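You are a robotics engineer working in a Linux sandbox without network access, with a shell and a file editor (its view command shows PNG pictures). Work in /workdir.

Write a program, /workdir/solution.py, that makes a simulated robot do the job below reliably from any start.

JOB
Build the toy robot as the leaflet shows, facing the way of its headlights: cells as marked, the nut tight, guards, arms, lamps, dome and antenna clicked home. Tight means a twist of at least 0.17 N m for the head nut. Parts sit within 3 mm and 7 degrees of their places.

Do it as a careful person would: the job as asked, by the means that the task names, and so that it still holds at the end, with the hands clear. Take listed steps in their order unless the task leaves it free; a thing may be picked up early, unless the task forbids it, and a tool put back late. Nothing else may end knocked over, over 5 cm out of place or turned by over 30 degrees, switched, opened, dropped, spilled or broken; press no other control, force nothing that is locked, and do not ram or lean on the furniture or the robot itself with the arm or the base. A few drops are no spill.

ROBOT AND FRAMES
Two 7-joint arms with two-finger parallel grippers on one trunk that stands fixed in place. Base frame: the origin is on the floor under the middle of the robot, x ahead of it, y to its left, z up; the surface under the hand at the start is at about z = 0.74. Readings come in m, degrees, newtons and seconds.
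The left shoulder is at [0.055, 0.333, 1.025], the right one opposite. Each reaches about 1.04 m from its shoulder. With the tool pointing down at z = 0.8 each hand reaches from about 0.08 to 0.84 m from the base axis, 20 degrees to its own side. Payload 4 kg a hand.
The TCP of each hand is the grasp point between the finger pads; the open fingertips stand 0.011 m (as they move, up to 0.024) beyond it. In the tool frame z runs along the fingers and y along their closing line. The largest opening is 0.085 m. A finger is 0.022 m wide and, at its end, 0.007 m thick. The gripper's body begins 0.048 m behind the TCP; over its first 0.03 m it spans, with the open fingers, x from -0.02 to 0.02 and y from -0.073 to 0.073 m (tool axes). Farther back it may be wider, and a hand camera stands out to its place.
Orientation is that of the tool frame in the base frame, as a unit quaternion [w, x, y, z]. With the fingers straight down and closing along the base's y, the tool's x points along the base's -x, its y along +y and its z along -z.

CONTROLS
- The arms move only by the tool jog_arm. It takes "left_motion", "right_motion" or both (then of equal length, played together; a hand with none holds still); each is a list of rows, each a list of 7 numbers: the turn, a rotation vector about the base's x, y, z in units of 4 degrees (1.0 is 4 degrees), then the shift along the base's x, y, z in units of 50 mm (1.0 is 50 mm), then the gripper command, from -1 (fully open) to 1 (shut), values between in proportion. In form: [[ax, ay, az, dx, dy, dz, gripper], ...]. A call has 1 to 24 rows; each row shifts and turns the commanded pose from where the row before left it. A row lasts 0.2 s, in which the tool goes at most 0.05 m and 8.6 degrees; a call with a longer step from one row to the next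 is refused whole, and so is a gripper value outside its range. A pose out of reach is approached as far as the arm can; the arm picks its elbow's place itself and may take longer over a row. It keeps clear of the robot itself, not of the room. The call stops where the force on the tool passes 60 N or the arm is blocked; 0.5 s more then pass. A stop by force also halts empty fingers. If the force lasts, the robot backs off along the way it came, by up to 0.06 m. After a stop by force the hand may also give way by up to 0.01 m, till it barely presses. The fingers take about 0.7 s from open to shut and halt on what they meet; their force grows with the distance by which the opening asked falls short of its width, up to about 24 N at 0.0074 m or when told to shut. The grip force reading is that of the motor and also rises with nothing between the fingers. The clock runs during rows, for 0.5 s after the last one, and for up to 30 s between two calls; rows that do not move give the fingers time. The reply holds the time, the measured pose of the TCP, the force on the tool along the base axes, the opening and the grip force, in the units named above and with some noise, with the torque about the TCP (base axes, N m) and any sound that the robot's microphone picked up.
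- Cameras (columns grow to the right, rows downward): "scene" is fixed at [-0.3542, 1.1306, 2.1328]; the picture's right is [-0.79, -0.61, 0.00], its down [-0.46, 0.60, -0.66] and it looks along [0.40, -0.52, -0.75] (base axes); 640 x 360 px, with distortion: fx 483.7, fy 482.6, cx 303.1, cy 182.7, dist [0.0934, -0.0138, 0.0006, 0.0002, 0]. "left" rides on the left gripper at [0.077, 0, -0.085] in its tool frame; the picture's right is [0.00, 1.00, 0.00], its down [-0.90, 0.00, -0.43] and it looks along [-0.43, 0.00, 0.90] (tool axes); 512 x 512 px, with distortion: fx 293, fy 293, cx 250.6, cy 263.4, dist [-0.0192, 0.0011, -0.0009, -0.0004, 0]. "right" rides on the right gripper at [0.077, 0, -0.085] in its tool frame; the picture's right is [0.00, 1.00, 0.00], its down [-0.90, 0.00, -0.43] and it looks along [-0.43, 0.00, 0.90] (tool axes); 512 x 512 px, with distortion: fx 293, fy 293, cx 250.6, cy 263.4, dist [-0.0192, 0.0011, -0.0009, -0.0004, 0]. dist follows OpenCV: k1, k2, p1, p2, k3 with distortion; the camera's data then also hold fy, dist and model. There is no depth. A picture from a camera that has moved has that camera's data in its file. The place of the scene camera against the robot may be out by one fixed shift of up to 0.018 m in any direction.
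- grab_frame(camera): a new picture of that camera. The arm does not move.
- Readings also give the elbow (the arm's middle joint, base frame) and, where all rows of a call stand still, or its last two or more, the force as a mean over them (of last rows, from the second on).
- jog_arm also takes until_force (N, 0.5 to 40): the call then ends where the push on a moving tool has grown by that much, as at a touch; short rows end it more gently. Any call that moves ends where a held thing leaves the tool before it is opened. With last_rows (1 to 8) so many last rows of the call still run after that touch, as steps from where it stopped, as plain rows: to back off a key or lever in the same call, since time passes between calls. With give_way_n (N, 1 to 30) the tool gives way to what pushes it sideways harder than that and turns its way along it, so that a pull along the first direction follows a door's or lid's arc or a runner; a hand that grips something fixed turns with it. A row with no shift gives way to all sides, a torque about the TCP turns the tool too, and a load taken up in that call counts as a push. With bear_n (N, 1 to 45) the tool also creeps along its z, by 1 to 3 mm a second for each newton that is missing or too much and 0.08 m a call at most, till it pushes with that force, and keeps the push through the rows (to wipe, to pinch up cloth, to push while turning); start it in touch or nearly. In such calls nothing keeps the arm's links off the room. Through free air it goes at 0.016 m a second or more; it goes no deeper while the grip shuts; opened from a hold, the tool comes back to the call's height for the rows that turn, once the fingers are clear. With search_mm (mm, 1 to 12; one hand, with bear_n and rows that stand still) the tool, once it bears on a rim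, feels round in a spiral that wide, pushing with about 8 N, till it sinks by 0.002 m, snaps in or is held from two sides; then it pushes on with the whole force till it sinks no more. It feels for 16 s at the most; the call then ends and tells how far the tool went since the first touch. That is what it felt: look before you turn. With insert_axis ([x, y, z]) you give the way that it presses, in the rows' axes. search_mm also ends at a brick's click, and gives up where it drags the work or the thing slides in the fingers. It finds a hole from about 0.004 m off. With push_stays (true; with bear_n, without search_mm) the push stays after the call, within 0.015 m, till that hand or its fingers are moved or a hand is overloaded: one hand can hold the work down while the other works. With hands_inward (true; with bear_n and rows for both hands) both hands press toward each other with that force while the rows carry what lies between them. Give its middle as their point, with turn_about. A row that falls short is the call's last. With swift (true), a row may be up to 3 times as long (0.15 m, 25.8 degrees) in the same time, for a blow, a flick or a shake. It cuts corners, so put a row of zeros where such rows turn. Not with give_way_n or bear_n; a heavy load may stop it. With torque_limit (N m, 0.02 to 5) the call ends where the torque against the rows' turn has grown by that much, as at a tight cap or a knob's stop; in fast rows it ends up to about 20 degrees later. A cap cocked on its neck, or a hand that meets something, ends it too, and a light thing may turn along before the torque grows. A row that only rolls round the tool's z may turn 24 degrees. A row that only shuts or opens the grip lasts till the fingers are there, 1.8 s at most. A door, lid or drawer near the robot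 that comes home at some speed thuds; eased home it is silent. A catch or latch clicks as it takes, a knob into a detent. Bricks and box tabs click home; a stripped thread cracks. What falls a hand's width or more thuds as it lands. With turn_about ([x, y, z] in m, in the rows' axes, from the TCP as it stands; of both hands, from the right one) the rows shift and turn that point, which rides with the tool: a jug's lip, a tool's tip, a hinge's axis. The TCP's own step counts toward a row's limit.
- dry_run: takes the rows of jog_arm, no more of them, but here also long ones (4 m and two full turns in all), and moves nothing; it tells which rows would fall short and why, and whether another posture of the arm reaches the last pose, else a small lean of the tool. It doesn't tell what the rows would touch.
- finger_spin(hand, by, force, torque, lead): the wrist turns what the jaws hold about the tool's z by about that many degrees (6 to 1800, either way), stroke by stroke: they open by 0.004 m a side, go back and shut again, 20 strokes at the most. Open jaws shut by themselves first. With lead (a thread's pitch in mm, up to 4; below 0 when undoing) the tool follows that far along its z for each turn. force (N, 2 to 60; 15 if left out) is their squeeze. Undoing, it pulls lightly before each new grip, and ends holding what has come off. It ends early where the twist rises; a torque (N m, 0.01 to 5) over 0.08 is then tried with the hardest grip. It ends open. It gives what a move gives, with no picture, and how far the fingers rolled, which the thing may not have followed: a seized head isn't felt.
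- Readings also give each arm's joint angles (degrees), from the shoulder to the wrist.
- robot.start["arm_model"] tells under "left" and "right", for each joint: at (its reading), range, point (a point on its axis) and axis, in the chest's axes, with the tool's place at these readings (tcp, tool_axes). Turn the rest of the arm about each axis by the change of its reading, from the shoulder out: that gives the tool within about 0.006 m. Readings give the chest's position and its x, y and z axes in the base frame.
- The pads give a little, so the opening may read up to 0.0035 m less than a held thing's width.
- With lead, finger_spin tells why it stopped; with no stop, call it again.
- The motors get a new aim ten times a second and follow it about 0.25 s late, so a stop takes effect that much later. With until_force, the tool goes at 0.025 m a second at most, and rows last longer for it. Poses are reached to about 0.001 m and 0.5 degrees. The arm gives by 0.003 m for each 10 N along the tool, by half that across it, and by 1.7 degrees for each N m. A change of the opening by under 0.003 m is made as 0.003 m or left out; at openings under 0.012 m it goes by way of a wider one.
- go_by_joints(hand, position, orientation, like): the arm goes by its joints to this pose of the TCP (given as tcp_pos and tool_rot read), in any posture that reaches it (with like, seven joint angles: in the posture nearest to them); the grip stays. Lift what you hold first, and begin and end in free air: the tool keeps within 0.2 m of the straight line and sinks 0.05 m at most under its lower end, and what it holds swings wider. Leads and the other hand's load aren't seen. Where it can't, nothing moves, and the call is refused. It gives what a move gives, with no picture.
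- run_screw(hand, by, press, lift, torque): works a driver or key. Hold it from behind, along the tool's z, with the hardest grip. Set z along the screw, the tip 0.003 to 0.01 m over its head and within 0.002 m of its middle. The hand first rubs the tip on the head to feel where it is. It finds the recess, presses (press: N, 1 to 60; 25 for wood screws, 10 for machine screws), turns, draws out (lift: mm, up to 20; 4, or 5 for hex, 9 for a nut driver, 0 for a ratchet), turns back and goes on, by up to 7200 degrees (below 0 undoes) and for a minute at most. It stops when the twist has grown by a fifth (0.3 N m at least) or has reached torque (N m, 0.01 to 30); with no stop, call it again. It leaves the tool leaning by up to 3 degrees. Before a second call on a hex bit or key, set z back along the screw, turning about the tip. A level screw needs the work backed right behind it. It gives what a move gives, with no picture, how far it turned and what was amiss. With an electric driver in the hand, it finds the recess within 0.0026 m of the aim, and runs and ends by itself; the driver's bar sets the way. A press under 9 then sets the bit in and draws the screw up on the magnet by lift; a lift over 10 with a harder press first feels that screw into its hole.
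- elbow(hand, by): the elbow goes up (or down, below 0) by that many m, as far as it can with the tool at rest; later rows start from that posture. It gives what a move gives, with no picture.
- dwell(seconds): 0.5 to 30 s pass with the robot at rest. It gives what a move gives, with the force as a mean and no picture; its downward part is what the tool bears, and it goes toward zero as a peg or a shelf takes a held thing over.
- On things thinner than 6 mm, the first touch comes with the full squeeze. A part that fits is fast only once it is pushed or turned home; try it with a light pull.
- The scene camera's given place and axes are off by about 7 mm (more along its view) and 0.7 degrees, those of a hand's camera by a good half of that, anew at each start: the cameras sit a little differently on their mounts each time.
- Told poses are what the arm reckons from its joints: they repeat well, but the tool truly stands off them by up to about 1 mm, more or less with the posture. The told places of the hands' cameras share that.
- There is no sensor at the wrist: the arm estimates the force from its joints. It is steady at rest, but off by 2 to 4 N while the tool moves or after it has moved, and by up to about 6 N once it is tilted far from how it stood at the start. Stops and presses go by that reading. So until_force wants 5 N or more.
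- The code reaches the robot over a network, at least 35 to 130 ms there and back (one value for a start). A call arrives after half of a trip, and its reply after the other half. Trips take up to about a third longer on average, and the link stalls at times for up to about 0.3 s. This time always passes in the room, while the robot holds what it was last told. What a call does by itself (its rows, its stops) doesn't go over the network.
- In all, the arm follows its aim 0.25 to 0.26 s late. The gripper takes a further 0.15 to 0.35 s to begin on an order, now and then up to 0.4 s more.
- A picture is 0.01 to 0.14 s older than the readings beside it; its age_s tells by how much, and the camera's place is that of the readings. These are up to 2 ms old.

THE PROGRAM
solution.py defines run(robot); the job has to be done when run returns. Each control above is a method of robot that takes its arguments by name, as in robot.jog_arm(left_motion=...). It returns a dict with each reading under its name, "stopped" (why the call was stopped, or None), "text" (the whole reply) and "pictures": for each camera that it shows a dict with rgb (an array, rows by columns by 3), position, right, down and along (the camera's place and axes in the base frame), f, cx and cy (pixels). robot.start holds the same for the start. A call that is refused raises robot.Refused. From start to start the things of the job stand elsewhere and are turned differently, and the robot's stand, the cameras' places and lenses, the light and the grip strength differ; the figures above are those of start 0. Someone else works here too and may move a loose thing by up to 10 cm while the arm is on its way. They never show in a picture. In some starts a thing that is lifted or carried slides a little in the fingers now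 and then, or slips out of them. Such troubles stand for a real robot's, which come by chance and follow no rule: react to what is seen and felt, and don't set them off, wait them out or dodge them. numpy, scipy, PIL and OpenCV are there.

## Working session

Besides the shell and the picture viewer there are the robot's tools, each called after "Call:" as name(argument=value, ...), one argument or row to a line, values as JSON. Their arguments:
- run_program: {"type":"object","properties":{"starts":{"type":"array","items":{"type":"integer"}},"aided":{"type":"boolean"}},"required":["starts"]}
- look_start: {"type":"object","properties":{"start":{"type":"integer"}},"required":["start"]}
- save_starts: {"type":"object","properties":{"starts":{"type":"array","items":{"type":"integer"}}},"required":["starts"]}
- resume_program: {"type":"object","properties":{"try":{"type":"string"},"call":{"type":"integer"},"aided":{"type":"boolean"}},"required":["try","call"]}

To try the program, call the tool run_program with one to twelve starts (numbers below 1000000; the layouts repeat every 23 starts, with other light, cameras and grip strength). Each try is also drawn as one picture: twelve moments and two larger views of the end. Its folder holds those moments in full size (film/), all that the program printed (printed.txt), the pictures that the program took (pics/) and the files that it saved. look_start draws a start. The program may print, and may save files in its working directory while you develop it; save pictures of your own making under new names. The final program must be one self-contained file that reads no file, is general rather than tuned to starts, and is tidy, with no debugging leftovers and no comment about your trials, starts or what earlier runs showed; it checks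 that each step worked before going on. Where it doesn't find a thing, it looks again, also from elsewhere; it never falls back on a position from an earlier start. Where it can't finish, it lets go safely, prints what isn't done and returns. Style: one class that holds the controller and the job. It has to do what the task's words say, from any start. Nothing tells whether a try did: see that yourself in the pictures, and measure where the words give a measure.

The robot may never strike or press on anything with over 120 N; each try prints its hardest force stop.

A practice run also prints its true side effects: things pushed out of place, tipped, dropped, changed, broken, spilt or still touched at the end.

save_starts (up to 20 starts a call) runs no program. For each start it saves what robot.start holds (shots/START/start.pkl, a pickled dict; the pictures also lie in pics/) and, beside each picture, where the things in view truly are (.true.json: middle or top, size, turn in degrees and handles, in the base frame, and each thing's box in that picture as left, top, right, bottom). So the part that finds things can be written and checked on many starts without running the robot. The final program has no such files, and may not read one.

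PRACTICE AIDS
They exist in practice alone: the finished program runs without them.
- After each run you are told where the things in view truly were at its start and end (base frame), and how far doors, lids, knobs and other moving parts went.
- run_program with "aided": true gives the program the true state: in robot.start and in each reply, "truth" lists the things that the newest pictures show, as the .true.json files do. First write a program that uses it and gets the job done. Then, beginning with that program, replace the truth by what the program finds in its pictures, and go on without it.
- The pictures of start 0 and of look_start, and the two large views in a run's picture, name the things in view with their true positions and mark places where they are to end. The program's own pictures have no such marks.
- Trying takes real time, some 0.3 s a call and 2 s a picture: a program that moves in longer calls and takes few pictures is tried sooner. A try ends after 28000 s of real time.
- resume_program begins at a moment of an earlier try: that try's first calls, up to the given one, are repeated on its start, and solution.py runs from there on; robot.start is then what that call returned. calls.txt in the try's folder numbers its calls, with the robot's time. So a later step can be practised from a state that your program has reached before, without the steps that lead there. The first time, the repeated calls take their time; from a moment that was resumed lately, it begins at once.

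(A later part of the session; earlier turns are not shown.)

```bash
cd /workdir; for d in runs/009_start*; do echo == $d; cat $d/log.txt | cut -c1-260 | tail -70; done; wc -l src/*.py
```

```text
== runs/009_start12
survey t=58 cpu=14 base [0.42 0.02] -180 missing []
== left guard  #30 t=58 cpu=14
  take guard left cost 1.9 lean 16/9 open 34 at [0.52 0.02 0.75]
    v9 inspect True [-0.4 -0.2 0.3 | 0.4 0.3 0.2] m=0.89
  taken True w=23.3/23.0
    v10 held [-0.7 0.6 -0.2 | -1.4 -0.2 -0.5] m=0.89 n=110
    v10 toy [0.3 0.2 0.7 | 0.1 -0.1 -0.0] m=0.87 
    v11 held [0.1 0.0 -0.1 | -0.3 0.0 0.0] m=0.86 n=108
    v11 toy [-0.0 0.1 0.4 | 0.0 -0.0 0.0] m=0.83 
  inserted True height 0.6 F [-1.   0.   4.7]
      #59 t=118 jog_arm {'bear_n': 22, 'insert_axis': [0, 0, -1]} stop=None F=[-4.1  4.4 20.6] w=23.3 | left joints allow a turn about the tool's z of: [100.0, -360.0] heard: snap
    v12 toy [-0.1 0.2 -0.2 | -0.0 0.0 -0.1] m=0.86 
  v12 CHECK left guard True [0.0 -0.1 0.3 | -0.2 -0.0 -0.1] m=0.88
== right guard  #63 t=124 cpu=16
  take guard right cost 2.1 lean 18/18 open 34 at [ 0.31 -0.12  0.75]
    v13 inspect True [-0.1 0.0 0.5 | 0.3 -0.0 -0.1] m=0.90
  taken True w=23.3/23.0
    v14 held [-0.7 0.1 -0.2 | 0.2 -0.2 0.0] m=0.91 n=126
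    v14 toy [-0.6 -0.2 -0.1 | -0.1 0.1 0.0] m=0.78 
    v15 held [0.2 -0.0 -0.2 | 0.1 0.1 -0.0] m=0.88 n=126
    v15 toy [0.6 0.1 0.2 | -0.0 -0.0 0.1] m=0.74 
      #91 t=170 jog_arm {'until_force': 8} stop=stopped in row 3 (right hand): the force on the tool changed by as much as was asked; the commanded pose now lies on the row's line, as far along as the tool got F=[0.7 2.  1.2] w=23.3 | right joints allow a turn
  inserted True height 1.1 F [0.7 2.  1.2]
      #92 t=173 jog_arm {'bear_n': 22, 'insert_axis': [0, 0, -1]} stop=None F=[-4.  -1.7 21. ] w=22.8 | right joints allow a turn about the tool's z of: [340.0, -110.0] heard: snap
    v16 toy [-0.2 0.0 -0.2 | 0.0 0.0 -0.1] m=0.78 
  v16 CHECK right guard True [0.3 -0.0 0.6 | 0.0 -0.0 -0.0] m=0.98
== right cell  #96 t=178 cpu=17
  take cell right cost 2.0 lean 15/30 open 60 at [0.24 0.31 0.76]
    v17 inspect True [-0.4 -0.3 -0.1 | 0.0 0.1 0.0] m=0.96
  taken True w=49.2/49.5
    TRAVEL FAILED right [0.42 0.05 0.85] [183.3 -253.6 45.6 | -44.8 4.8 12.3] [74.0, 50.6, -0.1, 75.6, -1.6, 38.9, 4.3] [[56.19 58.04 -0.   55.85 16.13 91.75 30.76]]
  inserted False height 1.1 F [ 0.3  0.  -0.8]
Traceback (most recent call last):
  File "solution.py", line 1836, in run
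    try: B.build(); print('built')
         ~~~~~~~^^
  File "solution.py", line 1760, in build
    if not any(self.mount(step) for _ in range(6)):
           ~~~^^^^^^^^^^^^^^^^^^^^^^^^^^^^^^^^^^^^
  File "solution.py", line 1760, in <genexpr>
    if not any(self.mount(step) for _ in range(6)):
               ~~~~~~~~~~^^^^^^
  File "solution.py", line 1812, in mount
    return super().mount(step)
           ~~~~~~~~~~~~~^^^^^^
  File "solution.py", line 1742, in mount
    raise RuntimeError("the %s did not go in" % step.label)
RuntimeError: the right cell did not go in

== runs/009_start9
survey t=67 cpu=16 base [0.52 0.16] -19 missing []
== left guard  #33 t=67 cpu=16
  take guard left cost 2.0 lean 9/9 open 34 at [ 0.5  -0.04  0.75]
    v9 inspect True [0.1 0.3 0.2 | 0.3 0.2 -0.1] m=0.90
  taken True w=22.9/23.0
    v10 held [-0.1 0.3 -0.1 | -0.3 -0.1 0.1] m=0.92 n=140
    v10 toy [-1.1 0.5 0.0 | 0.1 -0.1 0.0] m=0.70 
    v11 held [0.0 -0.0 -0.0 | 0.2 0.0 -0.0] m=0.86 n=140
    v11 toy [-0.0 -0.2 0.1 | 0.0 -0.1 -0.0] m=0.68 
  inserted True height 1.1 F [0.6 2.4 4. ]
      #59 t=120 jog_arm {'bear_n': 22, 'insert_axis': [0, 0, -1]} stop=None F=[-5.1  4.  22. ] w=22.9 | left joints allow a turn about the tool's z of: [210.0, -220.0] heard: snap
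    v12 toy [0.0 0.1 -0.1 | -0.0 0.1 -0.0] m=0.68 
  v12 CHECK left guard True [-0.0 -0.0 0.1 | -0.2 0.1 0.0] m=0.89
== right guard  #63 t=125 cpu=18
  take guard right cost 2.3 lean 18/18 open 34 at [ 0.36 -0.14  0.75]
    v13 inspect True [0.2 -1.5 0.4 | 0.7 0.0 0.0] m=0.89
  taken True w=23.1/23.0
    v14 held [-0.6 0.1 0.4 | 0.2 -0.7 0.1] m=0.75 n=114
    v14 toy [0.8 0.6 0.5 | 0.0 0.0 -0.0] m=0.81 
    v15 held [0.2 -0.1 -0.0 | 0.6 -0.0 -0.1] m=0.82 n=114
    v15 toy [0.1 -0.2 0.0 | -0.1 -0.0 -0.0] m=0.80 
  inserted True height 1.0 F [-1.   0.6  6.6]
      #89 t=166 jog_arm {'bear_n': 22, 'insert_axis': [0, 0, -1]} stop=None F=[-6.6 -4.  21.7] w=23.1 | right joints allow a turn about the tool's z of: [130.0, -240.0] heard: snap
    v16 toy [0.0 0.1 -0.1 | 0.0 0.0 0.1] m=0.82 
  v16 CHECK right guard True [-0.1 0.0 -0.2 | 0.2 0.3 -0.1] m=0.89
== right cell  #93 t=171 cpu=19
  take cell left cost 2.1 lean 11/30 open 60 at [0.31 0.59 0.76]
    TRAVEL FAILED right [ 0.28 -0.34  1.08] [-242.4 -441.7 231.4 | 2.6 -17.5 48.8] [40.1, 63.5, 12.9, 39.4, -24.5, 89.7, -49.6] [[ -2.91 -12.44  -0.   110.93   0.    81.51  32.91]]
    v17 inspect True [0.5 -0.8 1.7 | -0.7 -0.1 0.0] m=0.88
  taken True w=49.6/49.5
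    TRAVEL FAILED left [0.51 0.13 0.85] [203.0 -467.4 47.2 | 36.2 10.9 -114.0] [-42.3, 34.9, 16.4, 113.1, -23.3, 44.9, 69.4] [[40.89 43.94  0.   87.69 31.23 63.84 50.11]]
  inserted False height 1.0 F [ 2.   0.6 -0.7]
Traceback (most recent call last):
  File "solution.py", line 1836, in run
    try: B.build(); print('built')
         ~~~~~~~^^
  File "solution.py", line 1760, in build
    if not any(self.mount(step) for _ in range(6)):
           ~~~^^^^^^^^^^^^^^^^^^^^^^^^^^^^^^^^^^^^
  File "solution.py", line 1760, in <genexpr>
    if not any(self.mount(step) for _ in range(6)):
               ~~~~~~~~~~^^^^^^
  File "solution.py", line 1812, in mount
    return super().mount(step)
           ~~~~~~~~~~~~~^^^^^^
  File "solution.py", line 1742, in mount
    raise RuntimeError("the %s did not go in" % step.label)
RuntimeError: the right cell did not go in

   91 src/a_head.py
  100 src/b_kin.py
  123 src/c_mesh.py
  177 src/d_shapes.py
  106 src/e_render.py
   81 src/f_colour.py
  128 src/g_fit.py
  221 src/h_find.py
  338 src/i_room.py
  398 src/j_job.py
 1763 total
```

```bash
cd /workdir; cat src/j_job.py
```

```text
# ---------------------------------------------------------------- the controller and the job

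SURVEY = [("left", (0.45, 0.52), 100), ("right", (0.45, -0.26), -90), ("right", (0.45, -0.02), -90), ("left", (0.45, 0.27), 90)]
PECKS = np.array([(0, 0), (0, 0), (1, 0), (-1, 0), (0, 1), (0, -1), (1, 1), (-1, -1), (1, -1), (-1, 1)]) * 0.9 * MM


@functools.lru_cache(8)
def finger_mesh(tenths):
    return mesh(finger_pieces(tenths * 0.1 * MM), 20)


def slope(yaw, descent):
    """The direction towards yaw that goes down by so many degrees."""
    return (turn(2, yaw) @ turn(1, descent))[:3, 0]


class ToyBuilder:
    """Finds the parts with the hand cameras and fits them in the leaflet's order, checking each one."""

    def __init__(self, robot):
        self.robot, self.state = robot, robot.start
        self.orders = dict.fromkeys(HANDS, -1.0)
        self.mounts = dict.fromkeys(HANDS, MOUNT)
        self.biases = {hand: np.zeros(3) for hand in HANDS}
        self.misreadings = {hand: [] for hand in HANDS}
        self.whites = dict.fromkeys(HANDS, np.full(3, 128.0))
        self.mat, self.fixtures = shift(0.48, 0.06, MAT_TOP), []
        self.loose, self.toy, self.held = [], {}, None
        self.heard = ""

    # ------------------------------------------------------------ moving

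    def call(self, control, **arguments):
        self.state = getattr(self.robot, control)(**arguments)
        self.heard += self.state["text"]
        return not self.state["stopped"]

    def reading(self, hand):
        w, *xyz = self.state[hand + "_tool_rot"]
        return pose(self.state[hand + "_tcp_pos"], Rotation.from_quat([*xyz, w]).as_matrix())

    def tool(self, hand):
        return shift(self.biases[hand] + np.mean(self.misreadings[hand], axis=0)) @ self.reading(hand)

    def width(self, hand):
        return self.state[hand + "_grip_width"]

    def jog(self, hand, poses, **options):
        """Moves through the poses; tells whether nothing stopped the hand."""
        poses = [self.tool(hand)] + list(poses)
        rows = [[*np.degrees(step[3:]) / 4, *step[:3] / 0.05, self.orders[hand]] for step in map(offset, poses[1:], poses[:-1])]
        return all(self.call("jog_arm", **{hand + "_motion": rows[k:k + 24]}, **options) for k in range(0, len(rows), 24))

    def glide(self, hand, goal, stride=0.01, **options):
        return self.jog(hand, between(self.tool(hand), goal, stride), **options)

    def creep(self, hand, goal, stride=0.005, force=8):
        """A straight, slow move that ends at a touch."""
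        start = self.tool(hand)
        count = int(max(np.ceil(np.divide(apart(goal, start), (stride, 4)))))
        return self.jog(hand, [nudged(start, offset(goal, start) * (k + 1) / count) for k in range(count)], until_force=force)

    def settle(self, hand, goal):
        """Takes out what the arm is still off its goal."""
        for _ in range(3):
            distance, degrees = apart(goal, self.tool(hand))
            if distance < 0.3 * MM and degrees < 0.3:
                return
            self.glide(hand, goal, 0.005)

    def grip(self, hand, opening):
        self.orders[hand] = float(np.clip(1 - 2 * opening / 0.085, -1, 1))
        self.call("jog_arm", **{hand + "_motion": [[0, 0, 0, 0, 0, 0, self.orders[hand]]]})

    def travel(self, hand, goal, opening=None):
        """Goes to a pose in free air, over what stands between; tells whether it got there."""
        if opening is not None:
            self.orders[hand] = float(np.clip(1 - 2 * opening / 0.085, -1, 1))
        if abs(swivel(hand, self.state[hand + "_joint angles"])) > 14:
            self.call("elbow", hand=hand, by=0.3)
        narrow, wide = np.round(sorted([self.width(hand), opening or self.width(hand)]), 2)
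        points = [probe[::2] for probe, _ in hand_probes(narrow, wide)[2:]]
        if self.held:
            points.append(moved(inverse(self.held.hold), self.held.kind.shape.cloud[::7]))
        path = route(self.relief(self.held), hand, np.array(self.state[hand + "_joint angles"]), self.tool(hand), goal,
                     np.concatenate(points), self.tool(OTHER[hand]))
        if path is None:
            return False
        return self.jog(hand, path) and apart(goal, self.tool(hand))[0] < 8 * MM

    def make_way(self, hand):
        """Parks the other hand."""
        other = OTHER[hand]
        if apart(self.tool(other), PARKS[other])[0] > 0.02:
            self.travel(other, PARKS[other], 0.085)

    # ------------------------------------------------------------ seeing

    def view_of(self, hand, picture):
        matrix = np.array([[picture["f"], 0, picture["cx"]], [0, picture["fy"], picture["cy"]], [0, 0, 1]])
        warp = cv2.initUndistortRectifyMap(matrix, np.array(picture["dist"]), None, matrix, picture["rgb"].shape[1::-1], cv2.CV_32FC1)
        axes = Rotation.from_matrix(np.transpose([picture[k] for k in ("right", "down", "along")])).as_matrix()
        told = pose(picture["position"], axes) @ inverse(MOUNT)
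        self.misreadings[hand].append(told[:3, 3] - self.reading(hand)[:3, 3])
        tool = shift(self.biases[hand]) @ told
        view = Record(image=cv2.remap(picture["rgb"], *warp, cv2.INTER_CUBIC, borderMode=cv2.BORDER_REPLICATE),
                      focal=matrix.diagonal()[:2], centre=matrix[:2, 2], hand=hand, told=told, tool=tool,
                      camera=tool @ self.mounts[hand], fingers=finger_mesh(round(self.width(hand) / MM * 10)),
                      white=self.whites[hand], slack=0.4 * MM)
        view.tones = colour_index(view, view.image).astype(np.int32)
        return view

    def look(self, hand):
        self.call("dwell", seconds=0.5)
        return self.view_of(hand, self.robot.grab_frame(camera=hand)["pictures"][hand])

    def look_at(self, point, distance, directions, hands=HANDS):
        """A list with a view of the point, along one of the directions if possible; empty if no hand gets there."""
        maps = self.relief(self.held)
        options = [(cost, hand, tool) for hand in hands for tool, cost in zip(*viewpoints(maps, hand, point, distance, directions))]
        for cost, hand, tool in sorted(options, key=lambda option: option[0])[:6]:
            if np.isfinite(cost):
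                self.make_way(hand)
                if self.travel(hand, tool, None if self.held else 0.085):
                    return [self.look(hand)]
        return []

    def look_round(self, places):
        views = []
        for hand, (x, y), yaw in places:
            goal = pose((x, y, 1.06), downward(yaw))
            if abs(y - self.tool(OTHER[hand])[1, 3]) < 0.35:
                self.make_way(hand)
            if self.travel(hand, goal, 0.085):
                views.append(self.look(hand))
        return views

    def bodies(self, *but):
        parts = [p for p in [*self.toy.values(), *self.loose] if p.T is not None and not any(p is other for other in but)]
        return self.fixtures + [(p.kind.shape, p.T) for p in parts]

    def relief(self, *but):
        return relief(self.mat, [(STANDS, self.mat)] + self.bodies(*but))

    def whiten(self, views):
        for hand in HANDS:
            self.whites[hand] = whiteness([view for view in views if view.hand == hand])
        for view in views:
            view.white = self.whites[view.hand]
            view.tones = colour_index(view, view.image).astype(np.int32)

    def survey(self):
        """Calibrates the cameras and finds the mat, the leaflet and all the parts."""
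        views = [self.view_of(hand, self.state["pictures"][hand]) for hand in HANDS] + self.look_round(SURVEY)
        self.whiten(views)
        self.mounts, self.biases = calibrate(views, [], (28, 20, 12, 6, 3))
        self.mat = find_mat(views).T
        self.fixtures = [(LEAFLET, find_leaflet(views, self.mat).T), (STANDS, self.mat)]
        base = self.toy["base"] = Record(kind=KINDS["base"], T=search(KINDS["base"], views, self.fixtures, self.mat, SIDES[:1]).T)
        for hand, yaw, descent in (("left", 60, 72), ("left", 5, 55), ("right", -5, 55), ("right", -60, 72)):
            views += self.look_at(moved(base.T, (0, 0, 0.05)), 0.34, slope(yaw, descent), [hand])
        self.whiten(views)
        mark = Record(shape=base.kind.shape, T=base.T, prior=certainty((0.02, 0.02, 1e-4), (0.02, 0.02, 5)))
        mark.T = pose(np.r_[base.T[:2, 3], MAT_TOP], turn(2, heading(base.T)))
        self.mounts, self.biases = calibrate(views, [mark], (8, 6, 4, 3, 2, 1.5))
        base.T = mark.T
        self.mat = fit(MAT, self.mat, certainty((0.01, 0.01, 1e-4), (0.02, 0.02, 2)), views, self.bodies(), (3, 2)).T
        self.fixtures[1] = (STANDS, self.mat)
        for kind in list(KINDS.values())[1:]:
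            for _ in range(kind.count):
                self.loose.append(Record(kind=kind, T=None))
                self.find(self.loose[-1], views, kind.lies)
        self.orient(base, views)

    def find(self, part, views, sides):
        """Searches views for a part; tells whether they show it."""
        part.T, part.views = None, views
        homes = {"panel": shift(np.r_[PANEL_SLOT, 0] * MM) @ turn(2, 180), "antenna": shift(np.r_[ANTENNA_BLOCK, 0] * MM)}
        if part.kind.name in homes:
            mark_free(views, self.bodies(), self.mat)
            found = judged(part.kind, self.mat @ homes[part.kind.name], certainty((0.002, 0.002, 0.0005), (3, 3, 2)), views, self.bodies())
            if found.match > 0.45:
                part.T = found.T
                return True
        found = search(part.kind, views, self.bodies(), self.mat, sides)
        if found.merit > 0.5:
            part.T = found.T
        return part.T is not None

    def orient(self, part, views):
        """Tells a part's front from its back, with more looks at them if need be."""
        for more in range(3):
            mark_free(views, self.bodies(part), self.mat)
            proof = facing(part.kind, part.T, views)
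            if abs(proof) > 150 or more == 2:
                break
            sights = [slope(heading(part.T) + a + 40 * more, 50) for a in (0, 180)]
            views = views + self.look_at(moved(part.T, part.kind.shape.middle), 0.27, sights)
        if proof < 0:
            part.T = part.T @ turn(2, 180)

    def inspect(self, part, view):
        """Refines a loose part's pose in a close view; tells whether it still lies where it was seen."""
        kind, others = part.kind, self.bodies(part)
        middle = moved(part.T, kind.shape.middle)
        for old in part.views:
            old.slack = 1.5 * MM
        views = [view] + sorted(part.views, key=lambda old: np.linalg.norm(old.camera[:3, 3] - middle))[:5]
        mark_free(views, others, self.mat)
        if kind.name in ("panel", "antenna") and part.T[2, 2] > 0.98:
            found = judged(kind, part.T, certainty((0.002, 0.002, 0.0007), (3, 3, 2)), views, others, (7, 4, 2.5, 1.5))
        else:
            found = identify(kind, middle, views, others, self.mat, kind.lies, [part.T])
        close = fit(kind.shape, found.T, found.information, [view], others, (2,))
        if close.match < 0.4:
            return False
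        part.T, part.views = nearest_alike(kind, found.T, part.T), views
        if kind.name == "head" and difference(kind, part.T, part.T) > 90:
            part.T = part.T @ turn(2, 180)
        return True

    def track(self, view, parent=None):
        """Brings the toy's pose, and that of one of its parts, into line with a view; tells whether it is there."""
        base, parts = self.toy["base"], list(self.toy.values())
        whole = joined([(p.kind.shape, inverse(base.T) @ p.T) for p in parts])
        view.slack = 0.05 * MM
        level = pose(np.r_[base.T[:2, 3], MAT_TOP], turn(2, heading(base.T)))
        found = fit(whole, level, certainty((0.003, 0.003, 0.0007), (0.15, 0.15, 2)), [view], self.bodies(*parts), (6, 3, 2, 1.5))
        if found.match < 0.3:
            return False
        change = found.T @ inverse(base.T)
        for part in parts:
            part.T = change @ part.T
        if parent is not None and parent is not base:
            found = fit(parent.kind.shape, parent.T, certainty(0.0005, (0.4, 0.4, 2)), [view], self.bodies(parent), (3, 2, 1.5))
            if found.match > 0.3:
                parent.T = found.T
        return True

    def regard_held(self, view):
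        """Measures how the part sits in the fingers."""
        part = self.held
        guess = view.tool @ inverse(part.hold)
        prior = certainty((0.001, 0.0003, 0.001), (1.5, 3, 1.5), view.tool, view.tool[:3, 3] - guess[:3, 3])
        view.slack = 0.05 * MM
        found = fit(part.kind.shape, guess, prior, [view], self.bodies(part), (8, 4, 2.5, 1.5))
        part.T = found.T if found.match > 0.3 else guess
        part.hold = inverse(part.T) @ view.tool
        return found.match > 0.3

    # ------------------------------------------------------------ handling

    def take(self, part, move):
        """Picks a part up as planned; tells whether it is in the fingers."""
        hand, before = move.hand, move.start
        self.make_way(hand)
        tool = move.start @ move.hold
        if not self.travel(hand, shift(0.055 * way_out(tool)) @ tool, move.opening):
            return False
        part.T = before
        if not self.inspect(part, self.look(hand)):
            part.T = None
            return False
        if np.any(np.greater(apart(part.T, before), (5 * MM, 7))):
            return False
        tool = part.T @ move.hold
        self.glide(hand, shift(0.045 * way_out(tool)) @ tool)
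        self.creep(hand, tool)
        if apart(self.tool(hand), tool)[0] < 3 * MM:
            self.settle(hand, tool)
            self.grip(hand, 0)
            if -4 * MM < self.width(hand) - move.width < 3 * MM:
                part.hold, part.hand, self.held = inverse(part.T) @ self.tool(hand), hand, part
                if self.glide(hand, shift(0.025 * way_out(tool)) @ tool, 0.006) and self.holding(move):
                    return True
        self.held = None
        self.grip(hand, move.opening)
        self.glide(hand, shift(0.055 * way_out(tool)) @ tool)
        return False

    def holding(self, move):
        return abs(self.width(move.hand) - move.width) < 4 * MM

    def let_go(self, move):
        hand, part = move.hand, self.held
        part.T, self.held = self.tool(hand) @ inverse(part.hold), None
        self.grip(hand, openings(move.width)[1])
        self.glide(hand, shift(0.045 * way_out(self.tool(hand))) @ self.tool(hand), 0.008)

    def set_down(self, move):
        """Leaves the held part on the mat."""
        hand, part = move.hand, self.held
        self.travel(hand, shift(0.03 * UP) @ move.goal @ part.hold)
        self.regard_held(self.look(hand))
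        self.creep(hand, move.goal @ part.hold)
        self.let_go(move)
        side = min(SIDES, key=lambda side: angle(side[2, :3], move.goal[2, :3]))
        part.T = standing(part.kind.shape, aligning(move.goal[:3, :3] @ side[2, :3], UP) @ move.goal,
                          np.r_[moved(move.goal, part.kind.shape.middle)[:2], MAT_TOP])
        part.views = [self.look(hand)]

    def insert(self, step, move):
        """Brings the held part over its seat and lowers it in; tells whether it went in."""
        hand, part, parent = move.hand, self.held, self.toy[step.parent]
        goal = inverse(parent.T) @ move.goal
        drop = (move.goal - parent.T @ step.seat)[2, 3]
        over = lambda height, aside=(0, 0): shift(parent.T[:3, :3] @ np.r_[aside, height - drop]) @ parent.T @ goal @ part.hold
        if not self.travel(hand, over(step.depth + (0.05 if step.gate else 0.03), (0, step.gate * 2))):
            return False
        view = self.look(hand)
        self.regard_held(view)
        self.track(view, parent)
        if step.gate:
            self.glide(hand, over(step.depth + 5 * MM, (0, step.gate)))
        for peck in PECKS:
            self.settle(hand, over(step.depth + 3 * MM))
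            view = self.look(hand)
            self.regard_held(view)
            self.track(view, parent)
            self.settle(hand, over(step.depth + 2 * MM, peck))
            entered = max(step.depth - 6 * MM, drop)
            self.creep(hand, over(entered, peck), 0.002, 6)
            if (self.tool(hand) - over(entered))[2, 3] < 2 * MM:
                break
        else:
            return False
        self.creep(hand, over(drop + 4 * MM, peck), 0.005, 12)
        self.creep(hand, over(drop - (1.5 * MM if drop < 0.5 * MM else 0), peck), 0.002, 8)
        self.height = (self.tool(hand) - over(0))[2, 3]
        return True

    def check(self, step, part, view):
        """Measures a part that was let go on the toy; tells whether it sits in its seat."""
        parent = self.toy[step.parent]
        part.T = nearest_alike(part.kind, parent.T @ step.seat, part.T)
        self.track(view, parent)
        seat = nearest_alike(part.kind, parent.T @ step.seat, part.T)
        prior = certainty((0.0007, 0.0007, 0.005), (2, 2, 3))
        fits = [fit(part.kind.shape, shift(up * UP) @ seat, prior, [view], self.bodies(part), (5, 3, 2, 1.5))
                for up in np.arange(0, min(step.depth, 0.03) + MM, 4 * MM)]
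        found = max(fits, key=lambda found: found.match)
        part.T = found.T
        self.fault = offset(found.T, seat)
        return found.match > 0.3 and np.all(np.less(apart(found.T, seat), (2.5 * MM, 6)))

    def mount(self, step):
        """One try at a step; tells whether the part now sits on the toy."""
        candidates = [p for p in self.loose if p.kind is step.kind]
        for part in candidates:
            if part.T is None:
                self.find(part, self.look_round(SURVEY), SIDES)
        plans = []
        for part in (p for p in candidates if p.T is not None):
            maps = self.relief(part)
            direct = lambda T: best_move(step.kind, maps, T, *seats(step, self.toy[step.parent].T), step.depth + 0.03, step.label == "nut")
            plans.append((direct(part.T), part))
        if not plans:
            return False
        move, part = min(plans, key=lambda plan: plan[0].cost)
        if move.cost > 6:
            maps = self.relief(part)
            detour = best_stopover(step.kind, maps, part.T, free_spot(maps, np.array([0.42, 0.05])), lambda T: direct(T).cost)
            if np.isfinite(detour.cost):
                if self.take(part, detour):
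                    self.set_down(detour)
                return False
        if step.label == "head":
            before = part.T
            self.orient(part, part.views)
            if part.T is not before:
                return False
        if not np.isfinite(move.cost) or not self.take(part, move):
            return False
        if not self.insert(step, move):
            raise RuntimeError("the %s did not go in" % step.label)
        self.finish(step, move)
        self.let_go(move)
        seated = self.check(step, part, self.look(move.hand))
        self.loose = [p for p in self.loose if p is not part]
        self.toy[step.label] = part
        return True

    def finish(self, step, move):
        hand, still = move.hand, [0, 0, 0, 0, 0, 0, 1]
        if step.click is not None:
            self.call("jog_arm", **{hand + "_motion": [still] * 10}, bear_n=22, insert_axis=[0, 0, -1])
        if step.label == "nut":
            self.call("finger_spin", hand=hand, by=1440, lead=2, torque=0.25, force=20)

    def build(self):
        self.survey()
        for step in STEPS:
            if not any(self.mount(step) for _ in range(6)):
                raise RuntimeError("the %s is not fitted" % step.label)
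        for hand in HANDS:
            self.make_way(hand)
```

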